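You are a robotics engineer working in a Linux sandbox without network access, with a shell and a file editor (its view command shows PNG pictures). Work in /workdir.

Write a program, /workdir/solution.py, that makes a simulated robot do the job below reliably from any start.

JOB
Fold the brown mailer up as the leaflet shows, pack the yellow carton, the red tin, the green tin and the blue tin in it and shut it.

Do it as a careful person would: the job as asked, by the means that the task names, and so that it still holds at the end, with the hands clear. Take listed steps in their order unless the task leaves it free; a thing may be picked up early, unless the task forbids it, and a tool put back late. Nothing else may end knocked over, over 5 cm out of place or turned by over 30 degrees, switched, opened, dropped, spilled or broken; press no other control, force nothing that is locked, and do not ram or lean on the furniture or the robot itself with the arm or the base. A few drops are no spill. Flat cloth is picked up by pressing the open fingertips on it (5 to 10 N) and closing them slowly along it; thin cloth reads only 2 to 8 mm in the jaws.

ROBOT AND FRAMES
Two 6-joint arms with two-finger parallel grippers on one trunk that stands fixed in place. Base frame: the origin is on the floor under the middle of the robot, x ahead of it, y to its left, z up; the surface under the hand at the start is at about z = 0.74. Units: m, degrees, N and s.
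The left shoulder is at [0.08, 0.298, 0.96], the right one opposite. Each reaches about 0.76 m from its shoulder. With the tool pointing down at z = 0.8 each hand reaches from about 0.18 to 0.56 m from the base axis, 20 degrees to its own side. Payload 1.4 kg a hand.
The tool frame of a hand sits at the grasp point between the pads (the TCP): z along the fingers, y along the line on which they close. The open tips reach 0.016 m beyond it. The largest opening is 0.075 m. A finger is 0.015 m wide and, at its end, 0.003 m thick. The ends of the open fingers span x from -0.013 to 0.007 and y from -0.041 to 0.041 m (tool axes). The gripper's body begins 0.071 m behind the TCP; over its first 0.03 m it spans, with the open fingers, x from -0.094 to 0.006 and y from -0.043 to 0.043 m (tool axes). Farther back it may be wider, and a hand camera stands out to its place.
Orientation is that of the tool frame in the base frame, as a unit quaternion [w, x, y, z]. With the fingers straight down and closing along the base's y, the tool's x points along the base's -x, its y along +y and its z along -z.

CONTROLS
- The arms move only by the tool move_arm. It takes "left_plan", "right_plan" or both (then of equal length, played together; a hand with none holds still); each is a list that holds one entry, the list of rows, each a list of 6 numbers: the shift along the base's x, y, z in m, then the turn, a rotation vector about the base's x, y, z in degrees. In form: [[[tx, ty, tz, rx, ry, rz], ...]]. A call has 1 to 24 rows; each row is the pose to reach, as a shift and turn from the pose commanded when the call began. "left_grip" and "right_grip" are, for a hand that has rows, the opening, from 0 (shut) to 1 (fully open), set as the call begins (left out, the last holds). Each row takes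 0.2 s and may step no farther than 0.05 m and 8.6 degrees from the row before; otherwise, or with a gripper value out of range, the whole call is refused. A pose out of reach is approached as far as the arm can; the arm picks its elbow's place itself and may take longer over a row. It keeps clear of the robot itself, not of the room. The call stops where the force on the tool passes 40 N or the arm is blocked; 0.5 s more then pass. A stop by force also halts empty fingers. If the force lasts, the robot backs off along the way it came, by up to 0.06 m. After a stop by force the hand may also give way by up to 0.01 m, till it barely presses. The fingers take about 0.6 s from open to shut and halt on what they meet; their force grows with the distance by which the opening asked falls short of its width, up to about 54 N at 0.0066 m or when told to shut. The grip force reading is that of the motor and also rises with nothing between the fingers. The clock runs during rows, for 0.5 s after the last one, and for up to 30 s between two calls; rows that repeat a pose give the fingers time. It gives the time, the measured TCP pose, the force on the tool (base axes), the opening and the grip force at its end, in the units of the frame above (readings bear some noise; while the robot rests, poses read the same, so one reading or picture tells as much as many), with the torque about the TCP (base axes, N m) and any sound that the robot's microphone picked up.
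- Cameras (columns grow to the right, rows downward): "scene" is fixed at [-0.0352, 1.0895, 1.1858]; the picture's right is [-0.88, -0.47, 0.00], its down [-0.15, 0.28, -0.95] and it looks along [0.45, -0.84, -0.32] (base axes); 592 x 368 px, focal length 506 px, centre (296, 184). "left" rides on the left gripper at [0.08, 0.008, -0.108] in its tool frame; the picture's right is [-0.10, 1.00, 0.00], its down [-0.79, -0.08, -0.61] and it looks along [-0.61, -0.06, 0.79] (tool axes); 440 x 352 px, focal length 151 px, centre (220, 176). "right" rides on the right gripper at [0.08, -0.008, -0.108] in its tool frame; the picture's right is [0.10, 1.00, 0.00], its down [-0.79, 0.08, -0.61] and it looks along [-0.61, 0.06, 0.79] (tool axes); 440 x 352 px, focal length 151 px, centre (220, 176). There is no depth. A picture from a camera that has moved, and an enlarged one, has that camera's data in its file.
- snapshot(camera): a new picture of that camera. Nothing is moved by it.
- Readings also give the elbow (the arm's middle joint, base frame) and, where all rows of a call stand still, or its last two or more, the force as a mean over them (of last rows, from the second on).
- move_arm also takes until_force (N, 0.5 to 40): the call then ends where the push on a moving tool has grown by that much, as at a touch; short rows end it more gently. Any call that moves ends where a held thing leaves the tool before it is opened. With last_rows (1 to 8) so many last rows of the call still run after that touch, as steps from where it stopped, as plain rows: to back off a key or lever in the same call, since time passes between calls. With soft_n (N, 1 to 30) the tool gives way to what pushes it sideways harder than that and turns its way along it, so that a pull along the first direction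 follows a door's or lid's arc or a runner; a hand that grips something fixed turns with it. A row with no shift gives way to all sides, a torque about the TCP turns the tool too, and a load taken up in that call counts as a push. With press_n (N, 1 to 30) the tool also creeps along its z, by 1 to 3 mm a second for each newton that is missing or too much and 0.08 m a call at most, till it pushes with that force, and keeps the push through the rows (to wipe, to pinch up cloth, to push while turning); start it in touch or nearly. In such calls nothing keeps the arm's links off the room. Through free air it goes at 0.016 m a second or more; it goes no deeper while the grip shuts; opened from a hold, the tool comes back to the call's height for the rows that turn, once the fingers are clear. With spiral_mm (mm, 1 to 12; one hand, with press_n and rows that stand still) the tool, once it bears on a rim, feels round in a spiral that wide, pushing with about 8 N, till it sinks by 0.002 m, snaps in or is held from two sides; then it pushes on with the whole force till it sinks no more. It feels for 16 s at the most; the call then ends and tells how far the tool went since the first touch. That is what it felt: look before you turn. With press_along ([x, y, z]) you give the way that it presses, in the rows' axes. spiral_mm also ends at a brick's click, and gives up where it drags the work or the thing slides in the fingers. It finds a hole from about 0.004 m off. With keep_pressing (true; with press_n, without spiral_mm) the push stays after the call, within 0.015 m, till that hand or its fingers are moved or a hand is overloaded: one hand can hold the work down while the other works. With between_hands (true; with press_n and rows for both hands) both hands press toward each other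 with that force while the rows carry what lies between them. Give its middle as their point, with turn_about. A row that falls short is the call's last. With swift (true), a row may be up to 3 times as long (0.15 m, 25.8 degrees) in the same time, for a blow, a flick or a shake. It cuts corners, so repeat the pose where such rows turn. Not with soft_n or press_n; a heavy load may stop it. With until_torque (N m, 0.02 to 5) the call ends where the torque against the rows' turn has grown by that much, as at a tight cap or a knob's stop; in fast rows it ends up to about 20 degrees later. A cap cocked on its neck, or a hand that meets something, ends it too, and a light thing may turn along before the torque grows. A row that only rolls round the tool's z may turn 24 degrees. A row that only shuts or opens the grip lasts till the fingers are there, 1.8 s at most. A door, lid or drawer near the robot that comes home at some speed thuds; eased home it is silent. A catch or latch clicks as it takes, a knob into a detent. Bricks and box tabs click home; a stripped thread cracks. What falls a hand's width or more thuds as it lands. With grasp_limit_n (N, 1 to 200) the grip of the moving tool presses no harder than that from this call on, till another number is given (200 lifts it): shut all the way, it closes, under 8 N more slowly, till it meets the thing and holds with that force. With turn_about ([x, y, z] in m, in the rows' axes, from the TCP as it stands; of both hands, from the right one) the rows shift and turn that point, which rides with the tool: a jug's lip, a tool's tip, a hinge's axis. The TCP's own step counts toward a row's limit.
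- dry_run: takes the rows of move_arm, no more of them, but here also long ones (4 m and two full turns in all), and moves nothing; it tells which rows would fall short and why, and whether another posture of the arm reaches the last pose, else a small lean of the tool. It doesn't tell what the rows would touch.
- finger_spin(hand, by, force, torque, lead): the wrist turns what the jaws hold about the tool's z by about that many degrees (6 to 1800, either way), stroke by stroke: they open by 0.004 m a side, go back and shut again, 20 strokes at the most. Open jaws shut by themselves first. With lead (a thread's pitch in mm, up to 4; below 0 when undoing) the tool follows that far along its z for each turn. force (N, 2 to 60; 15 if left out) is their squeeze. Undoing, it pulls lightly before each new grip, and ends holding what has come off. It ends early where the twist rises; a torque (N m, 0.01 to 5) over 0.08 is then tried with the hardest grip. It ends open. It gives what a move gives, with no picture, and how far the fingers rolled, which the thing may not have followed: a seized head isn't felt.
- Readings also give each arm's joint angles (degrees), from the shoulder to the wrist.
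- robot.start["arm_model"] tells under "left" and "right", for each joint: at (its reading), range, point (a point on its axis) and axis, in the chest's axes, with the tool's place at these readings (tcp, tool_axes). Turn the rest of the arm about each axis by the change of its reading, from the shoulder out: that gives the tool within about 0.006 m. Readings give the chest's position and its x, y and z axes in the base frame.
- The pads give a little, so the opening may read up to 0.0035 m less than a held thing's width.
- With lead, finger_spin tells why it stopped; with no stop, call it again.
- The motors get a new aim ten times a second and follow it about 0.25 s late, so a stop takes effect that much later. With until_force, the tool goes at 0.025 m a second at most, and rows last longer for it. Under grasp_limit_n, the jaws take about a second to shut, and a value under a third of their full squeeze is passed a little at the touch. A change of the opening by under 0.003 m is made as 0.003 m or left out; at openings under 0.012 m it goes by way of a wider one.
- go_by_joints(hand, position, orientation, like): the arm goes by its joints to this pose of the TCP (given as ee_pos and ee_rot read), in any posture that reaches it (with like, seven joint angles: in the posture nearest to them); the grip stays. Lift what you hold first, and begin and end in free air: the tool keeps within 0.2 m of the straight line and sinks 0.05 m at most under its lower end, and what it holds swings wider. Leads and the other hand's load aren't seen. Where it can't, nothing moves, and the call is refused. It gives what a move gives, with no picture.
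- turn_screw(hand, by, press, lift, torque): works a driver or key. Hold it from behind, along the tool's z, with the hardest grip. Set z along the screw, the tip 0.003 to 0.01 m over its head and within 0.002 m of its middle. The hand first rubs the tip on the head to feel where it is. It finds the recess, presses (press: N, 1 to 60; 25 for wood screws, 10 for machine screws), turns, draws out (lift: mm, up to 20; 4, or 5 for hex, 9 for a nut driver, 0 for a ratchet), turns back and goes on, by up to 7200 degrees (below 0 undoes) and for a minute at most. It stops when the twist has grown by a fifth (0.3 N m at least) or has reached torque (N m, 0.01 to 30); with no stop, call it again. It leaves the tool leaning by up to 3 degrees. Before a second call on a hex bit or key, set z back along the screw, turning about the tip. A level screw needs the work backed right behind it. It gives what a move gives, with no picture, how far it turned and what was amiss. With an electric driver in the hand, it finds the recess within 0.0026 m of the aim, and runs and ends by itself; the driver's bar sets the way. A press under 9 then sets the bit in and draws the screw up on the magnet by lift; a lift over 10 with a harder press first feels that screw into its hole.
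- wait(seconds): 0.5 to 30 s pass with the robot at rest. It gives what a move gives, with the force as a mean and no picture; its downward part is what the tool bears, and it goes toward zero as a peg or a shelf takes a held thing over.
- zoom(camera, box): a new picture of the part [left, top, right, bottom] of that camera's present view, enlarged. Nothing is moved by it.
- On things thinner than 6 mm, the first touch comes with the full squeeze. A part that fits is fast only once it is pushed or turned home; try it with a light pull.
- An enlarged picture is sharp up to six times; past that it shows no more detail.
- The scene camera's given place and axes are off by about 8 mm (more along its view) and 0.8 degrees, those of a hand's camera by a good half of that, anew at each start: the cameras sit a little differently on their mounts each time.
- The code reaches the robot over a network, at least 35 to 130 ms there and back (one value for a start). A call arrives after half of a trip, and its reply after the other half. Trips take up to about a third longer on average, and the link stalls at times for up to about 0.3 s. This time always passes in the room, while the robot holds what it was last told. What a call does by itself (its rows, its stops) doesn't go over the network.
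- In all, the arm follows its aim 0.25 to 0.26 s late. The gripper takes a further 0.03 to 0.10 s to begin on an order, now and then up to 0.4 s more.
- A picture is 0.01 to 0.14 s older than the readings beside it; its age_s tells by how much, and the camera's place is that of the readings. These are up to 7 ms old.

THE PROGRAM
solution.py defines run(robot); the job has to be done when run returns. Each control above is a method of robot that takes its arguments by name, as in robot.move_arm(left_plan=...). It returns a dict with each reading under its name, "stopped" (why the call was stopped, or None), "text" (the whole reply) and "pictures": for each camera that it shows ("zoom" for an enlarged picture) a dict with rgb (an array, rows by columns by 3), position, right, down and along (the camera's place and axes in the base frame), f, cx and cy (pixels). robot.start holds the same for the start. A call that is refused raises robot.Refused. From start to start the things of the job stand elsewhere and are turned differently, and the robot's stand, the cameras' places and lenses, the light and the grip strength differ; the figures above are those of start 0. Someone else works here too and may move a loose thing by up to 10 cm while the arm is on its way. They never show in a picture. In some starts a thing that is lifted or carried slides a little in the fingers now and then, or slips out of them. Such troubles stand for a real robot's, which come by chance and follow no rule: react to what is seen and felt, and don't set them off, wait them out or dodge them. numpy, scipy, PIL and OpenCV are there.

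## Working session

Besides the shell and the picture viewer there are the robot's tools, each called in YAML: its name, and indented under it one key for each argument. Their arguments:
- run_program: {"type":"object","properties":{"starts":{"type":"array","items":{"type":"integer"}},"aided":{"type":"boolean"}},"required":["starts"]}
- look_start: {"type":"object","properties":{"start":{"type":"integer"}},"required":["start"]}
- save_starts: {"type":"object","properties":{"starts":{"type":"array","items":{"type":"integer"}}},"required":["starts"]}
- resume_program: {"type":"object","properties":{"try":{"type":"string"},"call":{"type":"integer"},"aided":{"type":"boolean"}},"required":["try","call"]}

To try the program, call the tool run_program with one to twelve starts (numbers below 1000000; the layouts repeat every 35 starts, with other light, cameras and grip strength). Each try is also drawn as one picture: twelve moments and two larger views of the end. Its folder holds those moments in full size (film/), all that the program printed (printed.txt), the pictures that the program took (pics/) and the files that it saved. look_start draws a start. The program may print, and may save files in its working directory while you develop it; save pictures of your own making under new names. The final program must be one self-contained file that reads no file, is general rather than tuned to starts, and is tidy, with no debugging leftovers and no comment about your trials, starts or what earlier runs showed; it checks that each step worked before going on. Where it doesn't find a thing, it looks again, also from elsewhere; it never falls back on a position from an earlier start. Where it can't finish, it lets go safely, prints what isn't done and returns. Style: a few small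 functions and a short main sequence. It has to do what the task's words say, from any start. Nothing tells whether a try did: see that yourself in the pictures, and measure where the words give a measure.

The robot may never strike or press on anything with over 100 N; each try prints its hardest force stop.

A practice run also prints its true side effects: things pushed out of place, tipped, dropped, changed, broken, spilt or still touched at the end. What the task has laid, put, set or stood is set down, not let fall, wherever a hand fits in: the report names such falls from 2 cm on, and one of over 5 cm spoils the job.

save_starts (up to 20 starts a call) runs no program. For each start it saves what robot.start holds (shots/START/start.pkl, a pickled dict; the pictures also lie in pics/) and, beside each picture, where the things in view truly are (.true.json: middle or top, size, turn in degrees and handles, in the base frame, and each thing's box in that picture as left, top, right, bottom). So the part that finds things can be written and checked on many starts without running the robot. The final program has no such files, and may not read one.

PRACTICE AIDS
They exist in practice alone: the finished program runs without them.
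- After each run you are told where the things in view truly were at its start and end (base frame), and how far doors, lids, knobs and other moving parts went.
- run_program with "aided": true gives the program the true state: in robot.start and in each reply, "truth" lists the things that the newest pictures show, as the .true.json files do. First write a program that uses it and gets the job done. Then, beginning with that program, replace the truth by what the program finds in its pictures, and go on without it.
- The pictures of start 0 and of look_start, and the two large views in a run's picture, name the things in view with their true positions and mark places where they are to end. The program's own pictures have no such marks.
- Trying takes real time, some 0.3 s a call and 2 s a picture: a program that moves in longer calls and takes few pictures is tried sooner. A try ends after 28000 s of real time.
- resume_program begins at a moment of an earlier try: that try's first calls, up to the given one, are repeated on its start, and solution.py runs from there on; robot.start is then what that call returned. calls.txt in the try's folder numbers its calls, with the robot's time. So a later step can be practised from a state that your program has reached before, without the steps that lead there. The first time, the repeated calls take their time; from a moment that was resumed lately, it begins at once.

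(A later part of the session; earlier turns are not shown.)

```bash
cd /workdir && cat src/50_cell.py src/20_mailer.py
```

```text
# ---------------------------------------------------------------- both arms in the room

class Cell:
    """The robot and what it knows of the table."""

    def __init__(self, robot):
        self.robot = robot
        self.arms = {name: Arm(name, robot.start) for name in SIDE}
        self.scene = View(robot.start['pictures']['scene'], doubt=(8, 0.8))
        self.mailer, self.leaflet, self.table, self.items = None, None, (0, 1), {}
        self.loose, self.locked, self.clicks, self.variety = set(), set(), 0, 0
        self.random = np.random.default_rng(0)

    def other(self, arm):
        return self.arms[OTHER[arm.name]]

    def borne(self, points, margin=0.01):
        return (points[..., 0] > self.table[0] + margin) & (points[..., 0] < self.table[1] - margin)

    def room_at(self, points):
        """Distance from the points to the robot's plate and post, the wall and the leaflet."""
        x, y, z = np.moveaxis(apply(inv(self.leaflet), points), -1, 0)
        face = (z * LEAFLET_LEAN - x * LEAFLET_HEIGHT) / np.hypot(LEAFLET_LEAN, LEAFLET_HEIGHT)
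        return np.min([box_distance(points, (-0.08, -0.44, 0.8), (0.16, 0.44, 0.86)) - 0.02,
                       box_distance(points, (-0.08, -0.03, 0.8), (-0.01, 0.03, 2)) - 0.02, self.table[1] - points[..., 0],
                       np.max([face, -y, y - LEAFLET_WIDTH, z - LEAFLET_HEIGHT], 0) - 0.005], 0)

    def fixed_gaps(self, balls):
        """Least gap of each posture to the room and the goods."""
        centres, radii = balls
        gaps = self.room_at(centres)
        for item in self.items.values():
            gaps = np.minimum(gaps, item.distance(centres))
        return (gaps - radii).min(-1)

    def gaps(self, arm, q, gap=None):
        """Least gap of each posture to anything, the table, the mailer and the other arm included."""
        centres, radii = balls = arm.balls(q, gap)
        other = self.other(arm)
        gaps = np.minimum(centres[..., 2] - TABLE, self.mailer.clearance(centres)) - radii
        return np.min([gaps.min(-1), self.fixed_gaps(balls), ball_gaps(coarse(balls), coarse(other.balls(other.q))) - 0.01], 0)

    def play(self, postures, grip=None, **options):
        """Send each arm's postures as rows. Tells whether all of them ran."""
        arms = list(postures)
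        rows = np.stack([arm.commands(postures[arm]) for arm in arms], 1)
        steps = in_steps([[arm.command for arm in arms], *rows], 0.048, 8.3)
        if grip is not None:
            options |= {arm.name + '_grip': min(grip / FULL_GAP, 1) for arm in arms}
        for part in np.split(steps, range(24, len(steps), 24)):
            plans = {arm.name + '_plan': [[offset(arm.command, row).tolist() for row in part[:, i]]] for i, arm in enumerate(arms)}
            reply = self.robot.move_arm(**plans, **options)
            self.clicks += str(reply.get('heard')).count('click')
            for arm in self.arms.values():
                arm.read(reply)
            short = [arm for arm in self.arms.values() if reply['stopped'] or f'{arm.name} hand out of reach' in reply['text']]
            for arm, last in zip(arms, part[-1]):
                arm.command, arm.goal = last, postures[arm][-1]
            for arm in short:
                arm.command = arm.reading
                if arm in arms or not arm.push.any():
                    arm.slacken()
            for arm in short:
                if arm.push.any():
                    self.play({arm: np.array([arm.goal] * 2)})
            if any(word in (reply['stopped'] or '') for word in ('limit', 'blocked')):
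                raise Failed('a hand bumped into something')
            if short:
                return False
        return True

    def follow_both(self, ways, pace=0.008, rest=0, **options):
        """Move tools through true poses on straight lines, by pace a row."""
        rows = in_steps([[arm.aim for arm in ways], *zip(*ways.values())], pace, min(pace * 800, 7))
        rows = np.concatenate([rows] + [rows[-1:]] * rest)
        return self.play({arm: arm.joints_for(rows[:, i]) for i, arm in enumerate(ways)}, **options)

    def follow(self, arm, tools, **options):
        return self.follow_both({arm: tools}, **options)

    def make_up(self, arm, ways=1, most=1.0):
        """Lead the soft joints by what they stay behind their aim, in these ways. Returns how far that is (m)."""
        miss = offset(arm.tool, arm.aim) * ways
        arm.lead = arm.lead + arm.joints_for(shifted(arm.tool, miss)) - arm.q
        arm.lead = arm.lead / max(np.abs(arm.lead / MOST_LEAD).max() / most, 1)
        return np.linalg.norm(miss[:3])

    def settle(self, arm, within=0.001):
        for _ in range(3):
            if distance(arm.aim, arm.tool)[0] < within:
                break
            self.make_up(arm, most=0.6)
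            self.follow(arm, [arm.aim], rest=1)

    def shove(self, arm, tools, most=1.0, lag=0.03, **options):
        """Follow poses against a springy load, which may hold the tool back by the lag at most."""
        for tool in tools:
            if not self.follow(arm, [tool], **options):
                self.follow(arm, [tool], **options)
            if self.make_up(arm, most=most) > lag:
                raise Failed('the card does not give way')

    def route(self, arm, goal, gap=None, room=0.02):
        """Postures that lead to the goal posture clear of everything, or None."""
        start = arm.q
        near = np.minimum(self.gaps(arm, np.array([start, goal]), gap) - 0.002, room)

        def line(a, b):
            return np.linspace(a, b, int(np.abs(b - a).max() / 1.5) + 2)

        def free(a, b):
            q = line(a, b)
            need = np.min([near[i] + 0.001 * np.abs(q - end).max(1) for i, end in enumerate((start, goal))], 0)
            return all((self.gaps(arm, q[i::3], gap) >= np.minimum(need[i::3], room)).all() for i in range(min(3, len(q))))

        above = [arm.joints_for(moved(arm.tool_at(q), rise * Z)) for rise in (0.035, 0.07) for q in (start, goal)]
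        corners = search_route(start, goal, free, above, self.random)
        return corners and np.vstack([line(a, b)[1:] for a, b in zip(corners, corners[1:])])

    def travel(self, arm, tool, grip=None):
        """Bring the tool to a true pose through free air."""
        goal = arm.joints_for(tool)
        for _ in range(3):
            joints = self.route(arm, goal, None if grip is None else max(grip, arm.gap))
            if joints is None:
                break
            arm.slacken()
            arrived = self.play({arm: np.vstack([joints[2::3], goal, goal])}, grip)
            if not within(arm.command, arm.reading, 0.008, 2.2):
                arm.command = arm.reading
            elif arrived:
                return
        raise Failed(f'the {arm.name} hand finds no free way')

    def park(self, arm):
        """Bring a hand out of the other one's way."""
        tool = pose([0.27, 0.35 * arm.side - 0.04, 0.98], rot(Z, -55 * arm.side) @ DOWN)
        if not within(arm.tool, tool, 0.02, 5):
            self.travel(arm, tool)

    def look_at(self, arm, points, eye):
        """Bring a hand's camera about to this place, with as many of these points in view as may be."""
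        turns = self.random.uniform([-130, -45, -45], [130, 30, 45], (8000, 3))
        R, eyes = Rotation.from_euler('zyx', turns, degrees=True).as_matrix() @ DOWN, self.random.normal(eye, 0.035, (8000, 3))
        tools = pose(eyes - R @ arm.eye[:3, 3], R)
        joints, (right, down, ahead, _) = arm.joints_for(tools), np.moveaxis(inv(tools @ arm.eye) @ np.insert(points, 3, 1, 1).T, 1, 0)
        seen = (np.abs(right) < 1.3 * ahead) & (down > -1.05 * ahead) & (down < -0.12 * ahead)
        cost = 30 * np.linalg.norm(eyes - eye, axis=1) + 0.01 * np.linalg.norm(joints - arm.q, axis=1) - 10 * seen.mean(1)
        best = np.argsort(cost)[joint_room(joints)[np.argsort(cost)] > 8][:400]
        best = best[self.gaps(arm, joints[best]) > 0.03][:40]
        if len(best):
            hidden = [(self.mailer.hits(eyes[i], points) < 0.95).any(1).mean() for i in best]
            self.travel(arm, tools[best[np.argmin(cost[best] + 10 * np.array(hidden))]])

    def scene_view(self):
        """An enlarged picture of the mailer from the scene camera."""
        box = self.scene.box_round(self.mailer.point('back', 0, 0, 0) + 0.05 * Z, 0.7)
        return View(self.robot.zoom(camera='scene', box=box)['pictures']['zoom'], self.scene.camera, (0.3, 0.03))

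    def look(self, spans=()):
        """Learn the mailer's place and loose creases anew, some of them within these spans. Tells whether it is all as it seems."""
        views = [self.view(arm) for arm in self.arms.values()] + [self.scene_view()]
        seen = fit_mailer(views, match_silhouette(views, self.mailer, dict(spans)), {name: 5 if name in spans else 3 for name in self.loose})
        if table_share(views, seen) > 0.06:
            return False
        self.mailer = seen
        for name, (arm, view) in itertools.product(self.items, zip(self.arms.values(), views)):
            item, miss = find_item(view, name)
            if miss < 0.007 and distance(item.place, self.items[name].place)[0] > 0.025:
                self.spot(arm, view, name)
        return True

    def spot(self, arm, view, name):
        """Learn an item's place from a hand's view, enlarged round it. Tells whether it is there."""
        item, miss = find_item(view, name)
        if miss < 0.025:
            item, miss = find_item(self.view(arm, view.box_round(item.place[:3, 3] + 0.01 * Z, 0.18)), name)
        if miss < 0.0035:
            self.items[name] = item
        return miss < 0.0035

    def inspect(self, spans=()):
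        """Look the mailer over from both sides; where it is not as expected, from other places too."""
        self.loose |= set(spans)
        for height in (0.3, 0.36, 0.26):
            for arm in sorted(self.arms.values(), key=lambda arm: -arm.tip[2]):
                self.look_at(arm, self.mailer.rim()[::25], self.mailer.place[:3, 3] + [0.04 * arm.side - 0.05, 0.28 * arm.side, height])
            if self.look(spans):
                return
            spans = {name: (-30, 120) for name in HINGES if name in self.loose}
        raise Failed('the mailer is not as it should be')

    def view(self, arm, box=None, doubt=(2, 0.3)):
        if box is None:
            return View(self.robot.snapshot(camera=arm.name)['pictures'][arm.name], arm.camera, doubt)
        return View(self.robot.zoom(camera=arm.name, box=[int(b) for b in box])['pictures']['zoom'], arm.camera, doubt)


def search_route(start, goal, free, hints, random):
    """Corners of a free way between two postures: two trees grow, to the hints and then at random, till they meet."""
    if free(start, goal):
        return [start, goal]
    trees = [[[start]], [[goal]]]
    for turn in range(600):
        grown, facing = trees[turn % 2], trees[1 - turn % 2]
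        aim = start + random.random() * (goal - start) + random.normal(0, 1, 6) * [25, 25, 25, 25, 20, 30]
        aim = np.clip(aim - [0, 15, 0, 0, 0, 0], JOINT_RANGE[:, 0] + [5, 5, 8, 5, 20, 5], JOINT_RANGE[:, 1] - 5)
        branch = min(grown, key=lambda way: np.linalg.norm(way[-1] - aim))
        step = branch[-1] + (aim - branch[-1]) * min(1, random.choice([8, 25, 50]) / np.linalg.norm(aim - branch[-1]))
        if turn < len(hints) and joint_room(hints[turn]) > 3:
            branch, step = grown[-1], hints[turn]
        if not free(branch[-1], step):
            continue
        grown.append(branch + [step])
        meeting = min(facing, key=lambda way: np.linalg.norm(way[-1] - step))
        if free(step, meeting[-1]):
            corners = (grown[-1] + meeting[::-1])[::1 - 2 * (turn % 2)]
            short = [0]
            while short[-1] < len(corners) - 1:
                short.append(next(j for j in range(len(corners) - 1, short[-1], -1)
                                  if j == short[-1] + 1 or free(corners[short[-1]], corners[j])))
            return [corners[i] for i in short]
    return None


# ---------------------------------------------------------------- the mailer as a tree of hinged panels

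CARD = 0.0028


class Panel:
    """A convex piece of the flat blank (mm; x runs from front to lid, y to the left), hinged along its first edge."""

    def __init__(self, parent, outline, creases=(0,), mirror=(1, 1)):
        self.parent, self.creases = parent, creases
        self.outline = np.c_[np.array(outline) * mirror / 1000, np.full(len(outline), CARD / 2)]
        self.edges = np.roll(self.outline, -1, 0) - self.outline
        normals = unit(np.cross(self.edges, Z))
        self.normals = normals * np.sign(dot(normals, self.outline - self.outline.mean(0)))[:, None]
        self.hinge = self.outline[:2].mean(0)
        self.out = -self.normals[0]
        self.axis = np.cross(self.out, Z)

    def beyond(self, points):
        """How far points of the flat blank lie outside the outline (negative within)."""
        return (points @ self.normals.T - dot(self.normals, self.outline)).max(-1)


def blank():
    wall = [(64, -100), (64, 100), (128.6, 100), (128.6, -100)]
    ear = [(127.3, 100), (66.8, 100), (67.5, 157), (70, 160.3), (111.5, 160.3), (125.5, 134)]
    tuck = [(253.3, -88), (253.3, 88), (296, 88), (308.5, 82.5), (313.8, 70), (313.8, -70), (308.5, -82.5), (296, -88)]
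    wing = [(248.7, 91.6), (130.5, 91.6), (140, 114.6), (160, 133.6), (185, 148.4), (229, 148.4)]
    panels = {
        'base': Panel(None, [(-64, -103.2), (-64, 103.2), (64, 103.2), (64, -103.2)], (0, 1, 2, 3)),
        'front': Panel('base', wall, (0, 1, 3), (-1, 1)),
        'back': Panel('base', wall, (0, 1, 2, 3)),
        'lid': Panel('back', [(128.6, -91.6), (128.6, 91.6), (253.3, 91.6), (253.3, -91.6)], (0, 1, 2, 3)),
        'tuck': Panel('lid', tuck)}
    for name, s in SIDE.items():
        panels.update({
            name + ' front ear': Panel('front', ear, mirror=(-1, s)),
            name + ' back ear': Panel('back', ear, mirror=(1, s)),
            name + ' wing': Panel('lid', wing, mirror=(1, s)),
            name + ' outer': Panel('base', [(-65.3, 103.2), (65.3, 103.2), (65.3, 168.3), (-65.3, 168.3)], (0, 2), (1, s)),
            name + ' top': Panel(name + ' outer', [(-62, 168.3), (62, 168.3), (62, 175.2), (-62, 175.2)], (0, 2), (1, s)),
            name + ' inner': Panel(name + ' top', [(-61.7, 175.2), (61.7, 175.2), (58.8, 238.5), (-58.8, 238.5)],
                                   mirror=(1, s))})
    return panels


PANELS = blank()
HINGES = list(PANELS)[1:]


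def lineage(name):
    return [name] + lineage(PANELS[name].parent) if name != 'base' else []


class Mailer:
    """Where the mailer stands and how far each crease is folded (degrees)."""

    def __init__(self, place, angles=None):
        self.place = place
        self.angles = dict.fromkeys(HINGES, 0.0) | (angles or {})
        self.frames = {'base': place}
        for name in HINGES:
            panel = PANELS[name]
            self.frames[name] = self.frames[panel.parent] @ turn_about(panel.hinge, panel.axis, self.angles[name])

    def folded(self, angles):
        return Mailer(self.place, self.angles | angles)

    def at(self, place):
        return Mailer(place, self.angles)

    def slid(self, goal, count):
        return [self.at(blend(self.place, goal, share)) for share in np.linspace(0, 1, count)]

    def rim(self):
        frames = np.array(list(self.frames.values()))[EDGE_PANEL]
        return (frames[:, :3, :3] @ EDGE_POINT[..., None])[..., 0] + frames[:, :3, 3]

    def point(self, name, along, out, above=0.0):
        """A point of a panel: along its hinge, out from it, and above its inner face."""
        panel = PANELS[name]
        return apply(self.frames[name], panel.hinge + along * np.abs(panel.axis) + out * panel.out + above * Z)

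    def way(self, name, vector):
        return self.frames[name][:3, :3] @ vector

    def clearance(self, points, names=PANELS):
        """Distance from the points to the nearest of these panels."""
        least = np.full(points.shape[:-1], np.inf)
        for name in names:
            local = apply(inv(self.frames[name]), points)
            least = np.minimum(least, np.hypot(np.maximum(PANELS[name].beyond(local), 0), local[..., 2] - CARD / 2))
        return least - CARD / 2

    def hits(self, eye, points):
        """For each panel, where rays from the eye meet it: 1 at the given points, infinite for a miss."""
        shares = []
        for name, panel in PANELS.items():
            back = inv(self.frames[name])
            start, ray = apply(back, eye), (points - eye) @ back[:3, :3].T
            share = (CARD / 2 - start[2]) / (ray[:, 2] + 1e-12)
            shares.append(np.where((share > 0) & (panel.beyond(start + share[:, None] * ray) < 0), share, np.inf))
        return np.array(shares).T


def edge_samples():
    """Points along all panel edges: panel number, place, outward normal, and whether the edge is a crease."""
    rows = []
    for number, panel in enumerate(PANELS.values()):
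        for i, (start, edge, normal) in enumerate(zip(panel.outline, panel.edges, panel.normals)):
            length = np.linalg.norm(edge)
            for step in np.arange(0.004, length - 0.003, 0.004):
                p = start + edge * step / length
                notch, tab = p[0] < -0.128 and abs(p[1]) < 0.013, abs(p[1]) > 0.238 and 0.019 < abs(p[0]) < 0.05
                if not notch and not tab:
                    rows.append((number, p, normal, i in panel.creases))
    return [np.array(column) for column in zip(*rows)]


EDGE_PANEL, EDGE_POINT, EDGE_NORMAL, EDGE_CREASE = edge_samples()
CARRIES = np.array([[hinge in lineage(name) for hinge in HINGES] for name in PANELS])
```

```bash
cd /workdir && cat src/88_main.py src/85_closing.py; cat dev/mk.sh dev/res.py dev/pk.py dev/e1.py dev/foot.py dev/point.py; cat dev/harness.py
```

```text
# ---------------------------------------------------------------- the job

def places(xs, ys, yaws):
    """Places for the mailer, the best first; the arguments are families of values with costs."""
    return [on_table(x, y, yaw) for x, y, yaw, _ in sorted(choices(xs, ys, yaws), key=lambda mix: mix[-1])]


def next_stop(cell, goal):
    """Where the mailer can slide to on its way to the goal: the goal itself, a place short of the leaflet, or None."""
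    def free(start, end):
        room = [cell.room_at(shape.rim()).min() for shape in cell.mailer.at(start).slid(end, 9)]
        return min(room) > min(room[0] - 0.004, 0.012) and room[-1] > 0.012 and cell.borne(end[:3, 3], 0.07)

    here, way = cell.mailer.place, offset(cell.mailer.place, goal)
    shares = sorted(itertools.product((1, 0.6, 0.3, 0), (1, 1.4), (1, 0.5, 0)), key=lambda share: np.abs(np.subtract(share, 1)).sum())
    stops = (shifted(here, way * [x, y, 0, 0, 0, yaw]) for x, y, yaw in shares)
    return next((stop for stop in stops if free(stop, goal) and free(here, stop)), None) if free(goal, goal) else None


def rehearse(cell, folds, place):
    """How many of these folds could be done in turn with the mailer at this place and the goods out of the way."""
    stage = copy.copy(cell)
    stage.mailer, stage.items, stage.variety = cell.mailer.at(place), {}, 0
    for count, fold in enumerate(folds):
        if fold.due(stage):
            if fold.plan(stage) is None:
                return count
            stage.mailer = stage.mailer.folded(fold.leaves)
    return len(folds)


def choose_place(cell, folds, candidates):
    """The number of the first place at which all of these folds can be done, or else the most of them."""
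    counts = {}
    for number, place in enumerate(candidates):
        if next_stop(cell, place) is not None:
            counts[number] = rehearse(cell, folds, place)
            if counts[number] == len(folds) or len(counts) > 8 and any(counts.values()):
                break
    if not any(counts.values()):
        raise Failed(f'there is no room to {folds[0].what}')
    return max(counts, key=counts.get)


def bring(cell, goal):
    """Slide the mailer to a place, with the goods out of its way."""
    for _ in range(6):
        stop = next_stop(cell, goal)
        if stop is not None and clear_away(cell, cell.mailer.slid(stop, 7) + [cell.mailer.at(goal)]):
            cell.inspect()
        if stop is None or within(cell.mailer.place, goal, 0.012, 3):
            return
        ways, play = (pull_ways, pull) if cell.mailer.angles['left outer'] > 80 else (drag_ways, drag)
        paths = (cell.mailer.slid(blend(cell.mailer.place, stop, share), 7) for share in (1, 0.6, 0.3))
        strokes = next(filter(None, (ways(cell, shapes) for shapes in paths)), None)
        if strokes is None:
            return
        try:
            play(cell, strokes)
            cell.mailer = strokes[0].shapes[-1]
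        except Failed:
            back_off(cell)
        cell.inspect()


def attempt(cell, fold, place, plan):
    """Try a fold once, by this plan or else after bringing the mailer to this place. Tells whether it has worked."""
    try:
        if not plan:
            bring(cell, place)
            plan = fold.plan(cell)
        return bool(plan) and fold.do(cell, *plan[1:])
    except Failed:
        back_off(cell)
        cell.inspect()
        return False


def work(cell, folds, candidates):
    """Do these folds in turn, moving the mailer where it leaves no room; after a failure, go over them anew in other ways."""
    number, place, failures, untried = 0, None, [0] * len(folds), [list(candidates) for _ in folds]
    while number < len(folds):
        fold, cell.variety = folds[number], min(3 * failures[number], 9)
        if fold.due(cell):
            stay = place is not None and within(cell.mailer.place, place, 0.03, 10) and failures[number] not in (4, 6)
            plan = stay and fold.plan(cell)
            if not plan:
                place = untried[number].pop(choose_place(cell, folds[number:], untried[number]))
            if not attempt(cell, fold, place, plan):
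                failures[number] += 1
                if failures[number] > 7:
                    raise Failed(f'the hands did not manage to {fold.what}')
                number = -1
        number += 1
    cell.variety = 0


def find_things(cell):
    calibrate(cell)
    locate(cell, GOODS)
    cell.inspect()


def fold_walls(cell):
    work(cell, END_WALLS, places({0.39: 0, 0.41: 1, 0.37: 1, 0.355: 3}, {-0.1: 0, -0.06: 0.6, -0.14: 0.5, -0.18: 2}, {-42: 0, -50: 0.7, -36: 1.2}))
    work(cell, SIDE_WALLS, places({0.39: 0, 0.405: 1.5, 0.375: 1.4, 0.35: 3}, near(-0.07, 0.04, 3, 0.5), {1: 0, 8: 1.5, -7: 2, 16: 4}))


def pack(cell):
    missing = list(GOODS)
    for _ in range(3):
        for name in missing:
            move_item(cell, name, spots_inside(cell, name), partial(inside, cell.mailer))
        missing = not_packed(cell)
        if not missing:
            cell.items = {}
            return cell.inspect()
        locate(cell, missing)
    raise Failed(f'the {missing[0]} does not stay in the box')


def shut(cell):
    work(cell, FLAPS, [cell.mailer.place] + places(near(0.36, 0.02, 2, 1), near(-0.07, 0.04, 2, 0.5), near(0, 12, 1, 1.5)))
    work(cell, LID, places(near(0.36, 0.02, 2, 1), {-0.03: 0, -0.07: 0.5, -0.11: 2}, {-40: 0, -50: 0.7, -30: 1.2}))


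def let_be(cell):
    """Let go of everything, and bring the hands clear as far as may be."""
    try:
        back_off(cell)
        for arm in cell.arms.values():
            cell.park(arm)
    except Failed:
        print('The hands could not be brought clear.')


JOB = {'finding the things': find_things, 'folding the mailer': fold_walls, 'packing it': pack, 'shutting it': shut}


def run(robot):
    cell, left = Cell(robot), list(JOB)
    try:
        for step in JOB.values():
            step(cell)
            left.pop(0)
    except (Failed, robot.Refused) as why:
        print(f'Stopped, as {why}. Not done: {", ".join(left)}.')
        if cell.mailer is not None:
            let_be(cell)


# ---------------------------------------------------------------- shutting

def astride(R, point, toward, gap):
    """The pose with the tip of one pad at a point, and the other pad a gap away on this side of it."""
    return pose(point - R @ (TIP - np.sign(R[:, 1] @ toward) * gap / 2 * Y), R)


def wing_ways(cell, arm, bend=154, radius=0.037):
    """Ways to push a wing round with one finger, and to squeeze it toward the lid, which the other finger backs."""
    mailer, name = cell.mailer, arm.name + ' wing'
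    rest, back = mailer.angles[name], -mailer.way('lid', Z)
    bends = np.r_[rest - 14, np.linspace(rest, 90, 4), 110, 128, 144, bend]
    shapes = [mailer.folded({name: max(a, rest)}) for a in bends]
    points = [mailer.folded({name: a}).point(name, -0.02, radius, -CARD / 2 - 0.003 * (a < 70)) for a in bends]
    gaps = [0.05 if a <= 90 else (mailer.point('lid', 0, 0, -CARD / 2) - point) @ back + max(130 - a, 0) / 4000 for a, point in zip(bends, points)]
    ways = []
    for lean, toward, spin, cost in choices(near(65, 10, 2, 0.7), near(90, 8, 2, 1.5), {90: 0, -90: 0}):
        R = mailer.place[:3, :3] @ leaning(lean, arm.side * toward, spin)
        ways.append((cost, [astride(R, point, back, gap) for point, gap in zip(points, gaps)]))
    return rank(cell, arm, ways, shapes, gaps, [name, 'lid'], count=3, depth=0.075)


def fold_wing(cell, stroke):
    approach(cell, stroke)
    arm, steps = stroke.arm, list(zip(stroke.tools, stroke.gaps))
    for tool, gap in steps[1:] + steps[-1:]:
        cell.shove(arm, [tool], 0.6, grip=gap, pace=0.005, rest=1)
    cell.robot.wait(seconds=8)
    for tool, gap in steps[-2:-6:-1]:
        cell.follow(arm, [tool], grip=gap)
    let_go(cell, arm, -0.04 * arm.tool[:3, 2])


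def shut_ways(cell, arm):
    """Ways to take lid and tuck between the jaws, to squeeze the tuck in, and to bring the lid down with the rear finger."""
    mailer, crease = cell.mailer, cell.mailer.way('lid', Y)
    lid, tuck = mailer.angles['lid'], mailer.angles['tuck']
    steps = [(lid, tuck), (lid, tuck), (max(lid, 18), tuck + 8), (max(lid, 20), 90), (max(lid, 20), 108), (max(lid, 40), 108),
             (60, 108), (71, 106), (73, 100), (77, 97), (84, 93), (89, 90)]
    shapes = [mailer.folded({'lid': a, 'tuck': b}) for a, b in steps]
    on_tuck, on_lid = (np.array([shape.point(name, 0, out, -CARD / 2) for shape in shapes]) for name, out in (('tuck', 0.04), ('lid', 0.085)))
    chords = on_lid - on_tuck
    chords[:2] = chords[2] + 0.004 * unit(chords[2])
    chords[8:] = [gap * mailer.way('base', [cosd(slope), 0, sind(slope)]) for gap, slope in ((0.05, 16), (0.052, 0), (0.056, -6), (0.056, -8))]
    on_tuck[8:] = on_lid[8:] - chords[8:]
    gaps, ways = np.linalg.norm(chords, axis=1), []
    for along, lean, spin, cost in choices(near(0, 0.02, 2, 1), near(0, 12, 3, 1), {1: 0, -1: 0}):
        path = []
        for point, across, gap in zip(on_tuck, unit(chords), gaps):
            z = rot(across, lean) @ np.cross(crease, across)
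            path.append(astride(axes(z, np.cross(spin * across, z)), point + along * crease, across, gap))
        ways.append((cost, [path[0] @ pose(-0.02 * Z)] + path[1:]))
    return rank(cell, arm, ways, shapes, gaps, ['lid', 'tuck', 'front'], count=3, depth=0.02)


def shut_lid(cell, stroke):
    approach(cell, stroke)
    arm, tools = stroke.arm, stroke.tools
    for tool, gap in zip(tools[1:], stroke.gaps[1:]):
        cell.shove(arm, [tool], 0.6, grip=gap, pace=0.005, rest=1)
    rear = np.sign(tools[-1][:3, 1] @ cell.mailer.way('base', X)) * Y
    arm.lead, arm.push, arm.push_at = arm.lead / 2, -10 * Z, TIP + arm.gap / 2 * rear
    cell.follow(arm, tools[-1:], rest=2)
    cell.robot.wait(seconds=15)
    let_go(cell, arm, 0.06 * Z)
#!/bin/bash
cd /workdir; cat src/[1-8]*.py dev/harness.py dev/res.py $(for e in "$@"; do echo dev/$e.py; done) > solution.py; python3 -m py_compile solution.py
def resume(spy):
    import glob
    for p in sorted(glob.glob('/workdir/dev/points/*.pkl')):
        key, path = pickle.load(open(p, 'rb')); pic = list(spy.start['pictures'].values())[0]
        if np.allclose(key, [*pic['position'], pic['f'], pic['cx'], pic['cy']], atol=1e-4):
            cell = restore(spy, path); print('== resumed', path); return cell
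    raise Exception('no point')
def tail(n=3):
    NOTES.flush(); BRIEF.clear()
def step(what): return [f for f in END_WALLS + SIDE_WALLS + FLAPS + LID if f.what == what][0]
def once(cell, fold):
    plan = fold.plan(cell)
    if plan is None: print('   !!! no plan', fold.what); return False
    return fold.do(cell, *plan[1:])
@wrap(Cell, 'shove')
def _(old, self, *a, **k):
    old(self, *a, **k); who = callers(1, 3)
    if who in ('raise_side', 'roll_side', 'shut_lid'): peek(self, 'peek ' + who)
@wrap(EarPress, 'take')
def _(old, self, cell, hold):
    old(self, cell, hold); peek(cell, f'peek earpress gap {hold.arm.gap * 1000:.0f}')
@wrap(None, 'let_go')
def _(old, cell, *a, **k):
    if callers(1, 3) == 'roll_side': peek(cell, 'after roll_side')
    old(cell, *a, **k)
def experiment(spy):
    cell = resume(spy)
    once(cell, step('roll over the left side'))
exec(open('/workdir/dev/lib.py').read())
run,a,b=sys.argv[1],int(sys.argv[2]),int(sys.argv[3])
for e in load(run):
    t={x['name'][13:]:x['now'] for x in e['r'].get('truth') or [] if 'now' in x}
    for s in SIDE:
      k=[s+' outer wall',s+' wall top',s+' inner wall']
      if a<=e['n']<=b and all(x in t for x in k) and t[k[0]]>80 and 'pic' in e:
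        M=Mailer(np.eye(4),side_angles(s,*[t[x] for x in k])); print(run,e['n'],s,[t[x] for x in k],'foot',M.point(s+' inner',0,0.0633)[1:]*1000,'hinge',M.point(s+' inner',0,0)[1:]*1000,t.get('front wall'),t.get('back wall'))
import pickle,sys,os,glob
for f in glob.glob('/workdir/dev/points/*'): os.remove(f)
for a in sys.argv[1:]:
    run,n=a.split(':'); n=int(n); pic=[e for e in pickle.load(open(f'/workdir/runs/{run}/log.pkl','rb')) if e['n']==n][0]['pic']
    assert os.path.exists(f'/workdir/runs/{run}/state_{n}.pkl')
    pickle.dump(([*pic['position'],pic['f'],pic['cx'],pic['cy']],f'/workdir/runs/{run}/state_{n}.pkl'),open(f'/workdir/dev/points/{run}_{n}.pkl','wb'))


import pickle, time, traceback, os, sys
np.set_printoptions(precision=1, suppress=True, linewidth=200)
LOG = []
T0 = time.time()
say, NOTES, BRIEF = print, open('notes.txt', 'w'), []
def print(*a, flush=True):
    line = ' '.join(map(str, a)); NOTES.write(line + '\n'); NOTES.flush()
    if '!!!' in line or line.startswith(('Stopped', 'Traceback', '   STOP', 'The ')): BRIEF.append(line.strip()[:(1500 if 'Trace' in line else 90)])
TRUE_NAMES = {'front wall': 'front', 'back wall': 'back', 'lid': 'lid'}
for _s in SIDE:
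    TRUE_NAMES.update({_s + ' front ear': _s + ' front ear', _s + ' back ear': _s + ' back ear', _s + ' lid wing': _s + ' wing',
                       _s + ' outer wall': _s + ' outer', _s + ' wall top': _s + ' top', _s + ' inner wall': _s + ' inner'})
def short(n): return ''.join(w[0] for w in n.split()).upper() if ' ' in n else n
def true_angles(truth):
    return {TRUE_NAMES.get(t['name'][13:], 'tuck'): t['now'] for t in truth or [] if 'now' in t}
def xyyaw(T): return np.array([T[0, 3] * 1000, T[1, 3] * 1000, angle(T[1, 0], T[0, 0])])
def fmt(a, least=1.5): return ' '.join(f'{short(k)}={v:.0f}' for k, v in a.items() if abs(v) > least)
def true_place(truth):
    m = [t for t in truth or [] if t['name'] == 'brown mailer']
    return (np.array([m[0]['centre'][0] * 1000, m[0]['centre'][1] * 1000, (m[0]['yaw'] + 270) % 360 - 180, m[0]['centre'][2] * 1000, m[0]['tilt']])) if m else None
def callers(n=3, skip=2):
    f = sys._getframe(skip); names = []
    while f and len(names) < n:
        if f.f_code.co_name not in ('follow', 'follow_both', 'play', 'call') and not f.f_code.co_name.startswith(('<', '_')): names.append(f.f_code.co_name)
        f = f.f_back
    return '<'.join(names)
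class Spy:
    def __init__(self, robot):
        self._r, self.start, self.Refused, self.n, self.cell, self.truth, self.waited = robot, robot.start, robot.Refused, 0, None, None, 0
    def __getattr__(self, name):
        def call(**kw):
            t = time.time(); r = getattr(self._r, name)(**kw); self.n += 1; self.waited += time.time() - t
            if r.get('pictures'): self.truth = r.get('truth')
            c = self.cell
            for line in r['text'].split('\n'):
                if any(w in line for w in ('click', 'thud', 'crack', 'sound', 'heard')): print('   SOUND', self.n, line, callers())
                if 'out of reach' in line and not r['stopped']: print('   REACH', self.n, line[:170], callers())
            if r['stopped']: print('   STOP', self.n, r['stopped'][:130], callers())
            e = dict(n=self.n, name=name, kw=kw, r={k: v for k, v in r.items() if k not in ('pictures', 'text')})
            if c is not None and r.get('pictures') and c.mailer is not None:
                e['pic'] = [{k: v for k, v in p.items() if k != 'rgb'} for p in r['pictures'].values()][0]
                e['cams'] = {h: a.camera for h, a in c.arms.items()} | {'scene': c.scene.camera}
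                e['mailer'] = (c.mailer.place, dict(c.mailer.angles)); e['q'] = {h: a.q for h, a in c.arms.items()}
            LOG.append(e)
            return r
        return call
def state_of(cell):
    scene = {k: v for k, v in cell.scene.__dict__.items() if k not in ('rgb', 'warmth', 'tone')}; scene['card'] = scene['card'].astype(np.int8)
    return dict(arms={h: dict(a.__dict__) for h, a in cell.arms.items()}, n=cell.robot.n, mailer=(cell.mailer.place, cell.mailer.angles),
                scene=scene, items={k: dict(v.__dict__) for k, v in cell.items.items()},
                rest={k: v for k, v in cell.__dict__.items() if k not in ('robot', 'arms', 'scene', 'mailer', 'items')})
def mark(cell, name):
    pickle.dump(state_of(cell), open(f'state_{cell.robot.n}.pkl', 'wb')); print(f'== {cell.robot.n} {name}  (real {time.time() - T0:.0f}, waited {cell.robot.waited:.0f})', flush=True)
def restore(spy, path):
    s = pickle.load(open(path, 'rb')); cell = Cell.__new__(Cell); cell.locked, cell.clicks = set(), 0; cell.__dict__.update(s['rest']); cell.robot = spy; spy.n = s['n']
    def make(cls, d):
        o = cls.__new__(cls); o.__dict__.update(d); return o
    cell.arms = {h: make(Arm, d) for h, d in s['arms'].items()}; cell.scene = make(View, s['scene']); cell.mailer = Mailer(*s['mailer'])
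    cell.items = {k: make(Item, d) for k, d in s['items'].items()}; spy.cell = cell
    return cell
def recent_truth(k=3):
    t = {}
    for e in LOG[-k:]:
        if 'pic' in e: t.update({x['name']: x for x in e['r'].get('truth') or []})
    return list(t.values())
def peek(cell, tag, p=None, width=0.42):
    s = cell.scene; p = cell.mailer.place[:3, 3] + [0, 0, 0.05] if p is None else p
    u, v = s.project(p); w = s.f * width / apply(inv(s.camera), p)[2] / 2; h = w * 368 / 592
    u = np.clip(u, w, 592 - w); v = np.clip(v, h, 368 - h)
    cell.robot.zoom(camera='scene', box=[int(u - w), int(v - h), int(u + w), int(v + h)]); t = cell.robot.truth
    print(f'   [{cell.robot.n}] {tag}: {true_place(t)} {fmt(true_angles(t))}')
def wrap(owner, name):
    def deco(f):
        old = getattr(owner, name) if owner else globals()[name]
        def _new(*a, **k): return f(old, *a, **k)
        setattr(owner, name, _new) if owner else globals().__setitem__(name, _new)
    return deco
@wrap(Cell, 'play')
def _(old, self, postures, grip=None, **o):
    try:
        return old(self, postures, grip, **o)
    finally:
        with open('trace.txt', 'a') as t:
            for a in postures:
                tip = apply(inv(self.mailer.place), a.tip) * 1000
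                t.write(f'{self.robot.n} {a.name[0]} n{len(postures[a])} tip{tip} miss{offset(a.aim, a.tool)[:3] * 1000} F{a.force} gap {a.gap * 1000:.1f} lead{a.lead} {callers()}\n')
@wrap(Cell, '__init__')
def _(old, self, robot):
    old(self, robot); robot.cell = self
SHARE = [0]
@wrap(None, 'table_share')
def _(old, views, m):
    SHARE[0] = old(views, m)
    if SHARE[0] > 0.06: print(f'   poor fit {SHARE[0]:.3f}', xyyaw(m.place), fmt(m.angles))
    return SHARE[0]
@wrap(Cell, 'look')
def _(old, self, changes=()):
    was = {k: i.place for k, i in self.items.items()}
    v = old(self, changes)
    for k, i in self.items.items():
        if i.place is not was[k]: print('   item seen elsewhere', k, xyyaw(was[k]), xyyaw(i.place))
    pass; M = self.mailer; t = recent_truth(); ta = true_angles(t); tp = true_place(t)
    ang = ' '.join(f'{short(k)}={a:.0f}' + (f'({ta[k]:.0f})' if k in ta else '') for k, a in M.angles.items()
                   if (k in (changes or {}) or k in ta and abs(a - ta[k]) > 3.5 or not ta and changes and k in self.loose))
    print(f'   [{self.robot.n}] {callers(2)} {xyyaw(M.place)} err {None if tp is None else xyyaw(M.place) - tp[:3]} n{getattr(M, "agree", 0)} s{SHARE[0]:.3f} {ang}')
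    return v
@wrap(Fold, 'do')
def _(old, self, cell, s, h):
    mark(cell, f'{self.what} {s.arm.name} {s.score:.0f}' + (f'/{h.score:.0f}' if h else ''))
    ok = old(self, cell, s, h)
    if not ok or isinstance(self, Latch) and cell.clicks < 2: print('   !!! NOT DONE', self.what, cell.robot.n)
    return ok
@wrap(None, 'withdraw')
def _(old, cell, arm):
    print('   !!! withdraw', arm.name, repr(sys.exc_info()[1])); return old(cell, arm)
@wrap(None, 'bring')
def _(old, cell, goal):
    mark(cell, f'bring {xyyaw(goal)}'); return old(cell, goal)
@wrap(None, 'rehearse')
def _(old, cell, folds, place):
    n = old(cell, folds, place)
    if n < len(folds): print('   rehearsal', xyyaw(place), 'fails at', folds[n].what)
    return n
@wrap(None, 'move_item')
def _(old, cell, name, targets, arrived):
    mark(cell, f'move {name} {xyyaw(cell.items[name].place)} -> {xyyaw(targets[0][1]) if targets else None}'); return old(cell, name, targets, arrived)
@wrap(None, 'back_off')
def _(old, cell):
    print('   !!! back_off', cell.robot.n, repr(sys.exc_info()[1])); return old(cell)
@wrap(None, 'not_packed')
def _(old, cell):
    m = old(cell); print('   !!! not packed' if m else '   all packed', m); return m
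@wrap(None, 'plan_move')
def _(old, cell, name, targets):
    take, put = old(cell, name, targets); print(*((f'   plan {take.arm.name} {take.score:.0f} {put.score:.0f}', take.tools[0][:3, 2], put.tools[0][:3, 2]) if take else ['   !!! no plan'])); return take, put
@wrap(None, 'locate')
def _(old, cell, names, first=None):
    n = cell.robot.n; old(cell, names, first); t = {x['name']: x for x in recent_truth(cell.robot.n - n)}
    print(f'   [{cell.robot.n}] located', *[f'{k} {xyyaw(cell.items[k].place)}' + (f' err {(cell.items[k].place[:2, 3] - t[k]["centre"][:2]) * 1000} z {t[k]["centre"][2]:.3f} tilt {t[k].get("tilt")}' if k in t else '') for k in names])
@wrap(None, 'lower')
def _(old, cell, arm, tool):
    ok = old(cell, arm, tool)
    if not ok: print('   !!! lower failed', cell.robot.n, offset(arm.tool, tool)[:3] * 1000)
    return ok
@wrap(None, 'learn_arms')
def _(old, cell):
    ok = old(cell); print('   learnt', ok, cell.robot.n, xyyaw(cell.mailer.place), *[f'\n     {a.errors} {(a.eye - a.mount)[:3, 3] * 1000}' for a in cell.arms.values()]); return ok
@wrap(None, 'calibrate')
def _(old, cell):
    old(cell); mark(cell, f'calibrated leaflet {xyyaw(cell.leaflet)} table {np.array(cell.table) * 1000}')
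main = run
def run(robot):
    spy = Spy(robot)
    try:
        experiment(spy)
    except Exception:
        print(traceback.format_exc(limit=-6))
    finally:
        print(f'== end {spy.n} real {time.time() - T0:.0f} waited {spy.waited:.0f} cpu {time.process_time():.0f}')
        say(*BRIEF[-8:], f'end {spy.n} real {time.time() - T0:.0f} cpu {time.process_time():.0f}', sep='\n')
        pickle.dump(LOG, open('log.pkl', 'wb'))
```

```bash
cd /workdir && ls runs | tail -20; for r in 078_start3 080_start8; do echo; grep -v -E "approach<|rehearsal" runs/$r/notes.txt | cut -c1-220; python3 dev/foot.py $r 700 900; done; cat runs/080_start8/trace.txt | tail -32 | cut -c1-200
```

```text
076_start2
076_start3
076_start5
076_start7
076_start8
077_start0
077_start1
077_start11
077_start12
077_start13
077_start15
077_start16
077_start2
077_start3
077_start5
077_start7
077_start8
078_start3
079_start8
080_start8

== resumed /workdir/runs/077_start3/state_743.pkl
== 743 roll over the left side left -1/5  (real 731, waited 0)
   [761] peek roll_side: [388. -59.   0. 741.   0.] LT=58 LI=28 LFE=89 LO=70 RFE=87 RBE=85 front=84 LBE=88 back=88
   [763] peek roll_side: [388. -59.   0. 741.   0.] LT=60 LI=29 LFE=89 LO=78 RFE=87 LBE=88 RBE=85 front=84 back=88
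   [765] peek roll_side: [388. -59.   0. 741.   0.] LT=60 LI=29 LFE=89 LO=88 RFE=87 LBE=89 RBE=85 front=84 back=88
   [767] peek roll_side: [388. -59.   0. 741.   0.] LT=70 LI=33 LFE=90 LO=90 LBE=90 RFE=87 RBE=85 front=84 back=88
   [769] peek roll_side: [388. -59.   0. 741.   0.] LFE=90 LT=81 LI=39 LO=90 LBE=90 RFE=87 RBE=85 front=84 back=88
   [771] peek roll_side: [388. -59.   0. 741.   0.] LFE=90 LI=46 LO=90 LT=91 LBE=90 RFE=87 front=85 RBE=85 back=88
   [773] peek roll_side: [388. -59.   0. 741.   0.] LFE=90 LI=55 LO=90 LT=94 LBE=90 RFE=87 front=85 RBE=85 back=88
   [775] peek roll_side: [388. -59.   0. 741.   0.] LFE=90 LI=64 LO=90 LT=96 LBE=90 RFE=87 front=86 RBE=85 back=88
   [778] after roll_side: [388. -59.   0. 741.   0.] LFE=90 LO=90 LI=102 LT=78 LBE=90 RFE=87 front=86 RBE=85 back=88
   SOUND 786 heard: click, click press_down<roll_side<do
   [789] after roll_side: [388. -59.   0. 741.   0.] LT=94 LFE=90 LI=86 LO=90 RFE=87 front=87 RBE=85 back=88 LBE=90
   [796] inspect<do [392.  -66.   -0.9] err [ 9.  -5.  -0.9] n835 s0.003 front=85 back=88 LFE=90(90) LBE=90(90) LW=-1(0) LO=90(90) LT=90(94) LI=90(86) RW=-2(-2)
== end 796 real 780 waited 47 cpu 5
078_start3 765 left [87.7, 59.5, 28.9] foot [36.86 74.49] hinge [100.01  70.19] 83.7 88.1
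078_start3 767 left [90.3, 70.5, 33.2] foot [34.92 53.45] hinge [96.34 68.77] 83.7 88.1
078_start3 769 left [90.1, 80.7, 38.9] foot [41.29 36.24] hinge [96.28 67.6 ] 84.0 88.1
078_start3 771 left [89.7, 91.3, 46.4] foot [53.8  19.78] hinge [96.64 66.38] 84.6 88.1
078_start3 773 left [89.7, 94.1, 55.2] foot [64.05 11.78] hinge [96.66 66.04] 85.1 88.1
078_start3 775 left [89.8, 96.4, 64.4] foot [75.54  6.05] hinge [96.57 65.75] 85.5 88.1
078_start3 778 left [90.0, 78.1, 102.3] foot [96.89  4.62] hinge [96.45 67.92] 85.7 88.1
078_start3 789 left [89.6, 93.5, 85.8] foot [95.55  2.84] hinge [96.76 66.13] 86.6 88.1
078_start3 794 left [89.6, 93.5, 85.8] foot [95.55  2.84] hinge [96.76 66.13] None None
078_start3 795 left [89.6, 93.5, 85.8] foot [95.55  2.84] hinge [96.76 66.13] None None
078_start3 796 left [89.6, 93.5, 85.8] foot [95.55  2.84] hinge [96.76 66.13] None None

== resumed /workdir/runs/077_start8/state_753.pkl
== 753 roll over the left side left -1/3  (real 3, waited 0)
   [770] peek roll_side: [ 403. -103.    0.  741.    0.] LT=68 LI=24 LFE=90 LO=67 RFE=88 front=85 LBE=89 RBE=88 back=85
   [772] peek roll_side: [ 403. -103.    0.  741.    0.] LT=66 LI=25 LFE=90 LO=78 RFE=88 front=85 LBE=89 RBE=88 back=85
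   [774] peek roll_side: [ 403. -103.    0.  741.    0.] LT=63 LI=24 LFE=90 LO=90 RFE=88 LBE=90 front=85 RBE=88 back=85
   [776] peek roll_side: [ 403. -103.    0.  741.    0.] LT=78 LI=29 LFE=90 LO=90 LBE=91 RFE=88 front=85 RBE=88 back=85
   [778] peek roll_side: [ 403. -103.    0.  741.    0.] LFE=91 LT=90 LI=32 LO=90 LBE=91 RFE=88 front=85 RBE=88 back=85
   [780] peek roll_side: [ 403. -103.    0.  741.    0.] LFE=91 LI=42 LO=90 LT=94 LBE=90 RFE=88 front=85 RBE=88 back=85
   [782] peek roll_side: [ 403. -103.    0.  741.    0.] LFE=90 LI=55 LO=90 LT=96 LBE=90 RFE=88 front=85 RBE=88 back=86
   [784] peek roll_side: [ 403. -103.    0.  741.    0.] LFE=90 LI=65 LO=90 LT=96 LBE=90 RFE=88 front=85 RBE=88 back=86
   [791] after roll_side: [ 403. -102.    1.  741.    0.] LFE=90 LO=90 LI=110 LT=70 LBE=90 RFE=88 front=85 RBE=88 back=86
   [800] after roll_side: [ 404. -102.    1.  741.    0.] LT=70 LFE=90 LI=109 LO=90 RFE=88 front=85 RBE=88 back=86 LBE=90
   [807] inspect<do [ 387.4 -113.6   -1.2] err [-11.6  -9.6  -1.2] n735 s0.003 front=83 back=86 LFE=90 LBE=90(90) LW=-1(0) LO=86 LT=78(69) LI=90 RW=1(2)
   !!! NOT DONE roll over the left side 807
== end 807 real 57 waited 53 cpu 5
080_start8 774 left [89.9, 63.0, 24.3] foot [33.95 72.74] hinge [97.17 69.64] 85.4 84.8
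080_start8 776 left [90.4, 77.7, 28.9] foot [35.46 49.41] hinge [95.99 67.92] 85.4 84.7
080_start8 778 left [90.4, 90.1, 31.6] foot [42.22 32.8 ] hinge [95.85 66.44] 85.3 84.7
080_start8 780 left [90.4, 93.5, 42.0] foot [51.81 20.57] hinge [95.86 66.03] 85.3 85.1
080_start8 782 left [90.1, 95.6, 54.6] foot [64.86 10.83] hinge [96.22 65.81] 85.4 85.5
080_start8 784 left [90.0, 95.9, 64.9] foot [75.52  6.01] hinge [96.34 65.79] 85.4 85.6
080_start8 791 left [89.9, 70.4, 109.7] foot [96.82  5.53] hinge [96.82 68.83] 85.3 85.5
080_start8 800 left [89.9, 69.5, 109.0] foot [95.09  5.65] hinge [96.85 68.93] 85.3 85.5
763 r n2 tip[ -4.1 -31.4   5.6] miss[-4.  -1.2 -1.7] F[ 1.6 -0.6  7.9] gap 44.5 lead[ 0.3  0.  -0.1  0.3  0.7  0.1] press_down<take<do
764 r n2 tip[ -5.1 -31.7   3.6] miss[-5.  -1.4 -1.8] F[-4.5 -2.4 19.3] gap 44.5 lead[ 0.3  0.  -0.1  0.3  0.7  0.1] press_down<take<do
765 r n2 tip[ -8.9 -32.7   1.1] miss[-8.7 -2.4 -4.3] F[-2.  -3.3 25.7] gap 44.5 lead[ 0.3  0.  -0.1  0.3  0.7  0.1] press_down<take<do
766 l n18 tip[-24.3 180.4 101.4] miss[0.3 0.7 0.2] F[-0.2  1.5  2.2] gap 75.0 lead[0. 0. 0. 0. 0. 0.] travel<approach<roll_side
767 l n4 tip[-23.3 166.1  85.5] miss[-2.2  1.4  0.9] F[-3.5  1.7  0.3] gap 75.0 lead[0. 0. 0. 0. 0. 0.] approach<roll_side<do
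768 l n2 tip[-20.8 164.2  84.1] miss[ 0.1 -0.6 -0.4] F[-2.9  1.2  1.4] gap 75.0 lead[ 0.2  0.3 -0.1 -0.7  0.4  0.5] settle<approach<roll_side
769 l n8 tip[-20.6 109.2  65.2] miss[-0.5 -1.1 -0.3] F[-2.6  2.2  1.3] gap 68.9 lead[ 0.2  0.3 -0.1 -0.7  0.4  0.5] shove<roll_side<do
771 l n3 tip[-19.8  91.5  64.1] miss[ 1.   1.2 -0.5] F[-3.3  3.   1.1] gap 60.0 lead[ 0.   0.3 -0.4 -0.1  0.4  0.1] shove<roll_side<do
773 l n2 tip[-19.9  79.2  59.9] miss[1.5 0.1 0.6] F[-0.1  2.4  1.6] gap 60.2 lead[ 0.1  0.3 -0.4  0.1  0.1  0.4] shove<roll_side<do
775 l n2 tip[-21.   79.9  46.6] miss[1.1 0.5 0.2] F[-0.9  3.3  2.6] gap 54.2 lead[ 0.1  0.3 -0.4  0.2 -0.2  0.3] shove<roll_side<do
777 l n2 tip[-22.1  82.2  37.5] miss[0.8 0.8 0.5] F[-1.   4.5  3.8] gap 48.6 lead[ 0.1  0.3 -0.  -0.2 -0.6  0.5] shove<roll_side<do
779 l n2 tip[-22.7  84.   28.2] miss[0.8 0.3 1.1] F[-2.9  5.2  3.9] gap 43.3 lead[ 0.3  0.3 -0.1 -0.1 -0.4  0.5] shove<roll_side<do
781 l n2 tip[-23.5  87.6  19. ] miss[0.7 0.9 0.5] F[1.  3.2 4.5] gap 35.4 lead[ 0.2  0.3 -0.1 -0.1 -0.4  0.6] shove<roll_side<do
783 l n2 tip[-24.2  90.9  12.1] miss[0.6 0.4 0.1] F[-1.   3.2  4.1] gap 28.2 lead[ 0.2  0.3  0.2 -0.5 -0.8  0.7] shove<roll_side<do
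785 l n4 tip[-24.7  92.   10.8] miss[ 0.4 -0.5  2.3] F[ 4.7  1.8 11.7] gap 26.0 lead[ 0.1  0.3  0.3 -0.5 -1.2  0.9] roll_side<do<do
786 l n6 tip[-24.2  94.5  10.6] miss[1.1 0.6 0.4] F[ 3.5 -0.3  9. ] gap 20.9 lead[ 0.1  0.3  0.3 -0.5 -1.2  0.9] roll_side<do<do
787 l n7 tip[-24.3  94.5   8.9] miss[ 0.6 -1.5  0.7] F[-1.8  7.1  5.3] gap 20.9 lead[ 0.1  0.3  0.3 -0.5 -1.2  0.9] roll_side<do<do
788 l n6 tip[-23.9  97.    9. ] miss[ 1.2  0.7 -0.5] F[ 6.5 -2.3  2.4] gap 14.6 lead[ 0.1  0.3  0.3 -0.5 -1.2  0.9] roll_side<do<do
789 l n6 tip[-23.8 100.2   7.9] miss[ 1.1  1.  -0.5] F[ 5.2 -0.4  3.6] gap 8.7 lead[ 0.1  0.3  0.3 -0.5 -1.2  0.9] roll_side<do<do
790 l n6 tip[-23.6 100.6   7.6] miss[ 1.3  0.7 -0.9] F[ 5.1 -2.1  3.4] gap 8.7 lead[ 0.1  0.3  0.3 -0.5 -1.2  0.9] roll_side<do<do
792 l n4 tip[-23.5 101.7   7.3] miss[ 0.1  1.1 -0.3] F[ 1.6 -1.5  0.1] gap 29.6 lead[0. 0. 0. 0. 0. 0.] let_go<roll_side<do
793 l n7 tip[-23.3 101.2  85.1] miss[ 0.3  0.6 -2.5] F[ 0.5  0.8 -3. ] gap 29.6 lead[0. 0. 0. 0. 0. 0.] let_go<roll_side<do
794 l n5 tip[-24.2  99.1  85.4] miss[0.7 1.  0.4] F[-3.1  3.8 -0.2] gap 0.0 lead[0. 0. 0. 0. 0. 0.] roll_side<do<do
795 l n2 tip[-25.   98.   85.2] miss[-0.  -0.   0.3] F[ 0.5 -0.4  1.7] gap 0.0 lead[-0.   0.1 -0.1  0.  -0.4  0. ] settle<roll_side<do
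796 l n6 tip[-26.5  99.7  70.1] miss[-1.3  1.6  1.2] F[ 1.8 -1.   5.2] gap 0.0 lead[-0.   0.1 -0.1  0.  -0.4  0. ] press_down<roll_side<do
797 l n2 tip[-26.4 100.2  69.6] miss[-1.2  2.2 -0.3] F[ 2.  -1.8  8.1] gap 0.0 lead[-0.   0.1 -0.1  0.  -0.4  0. ] press_down<roll_side<do
798 l n2 tip[-26.6 100.7  68.1] miss[-1.5  2.6 -1.5] F[ 2.  -1.1 16.3] gap 0.0 lead[-0.   0.1 -0.1  0.  -0.4  0. ] press_down<roll_side<do
799 l n2 tip[-27.2 101.5  66.7] miss[-2.   3.3 -2.8] F[-1.3  1.4 23.5] gap 0.0 lead[-0.   0.1 -0.1  0.  -0.4  0. ] press_down<roll_side<do
801 l n4 tip[-27.4 102.  103.7] miss[-0.   0.5 -3. ] F[-3.5  3.  -1.6] gap 0.0 lead[0. 0. 0. 0. 0. 0.] let_go<roll_side<do
802 r n7 tip[-30.  -69.8  65.5] miss[ 0.9  2.3 -1.5] F[ 3.7  1.5 -2.1] gap 44.5 lead[0. 0. 0. 0. 0. 0.] let_go<leave<do
803 l n23 tip[ 56.5 189.4 230.4] miss[0.3 0.4 0.8] F[-4.4 -0.4 -1.4] gap 0.0 lead[0. 0. 0. 0. 0. 0.] travel<look_at<inspect
804 r n19 tip[   2.9 -239.1  190.5] miss[0.6 1.7 0.8] F[-5.2  2.1  0.2] gap 44.5 lead[0. 0. 0. 0. 0. 0.] travel<look_at<inspect
```

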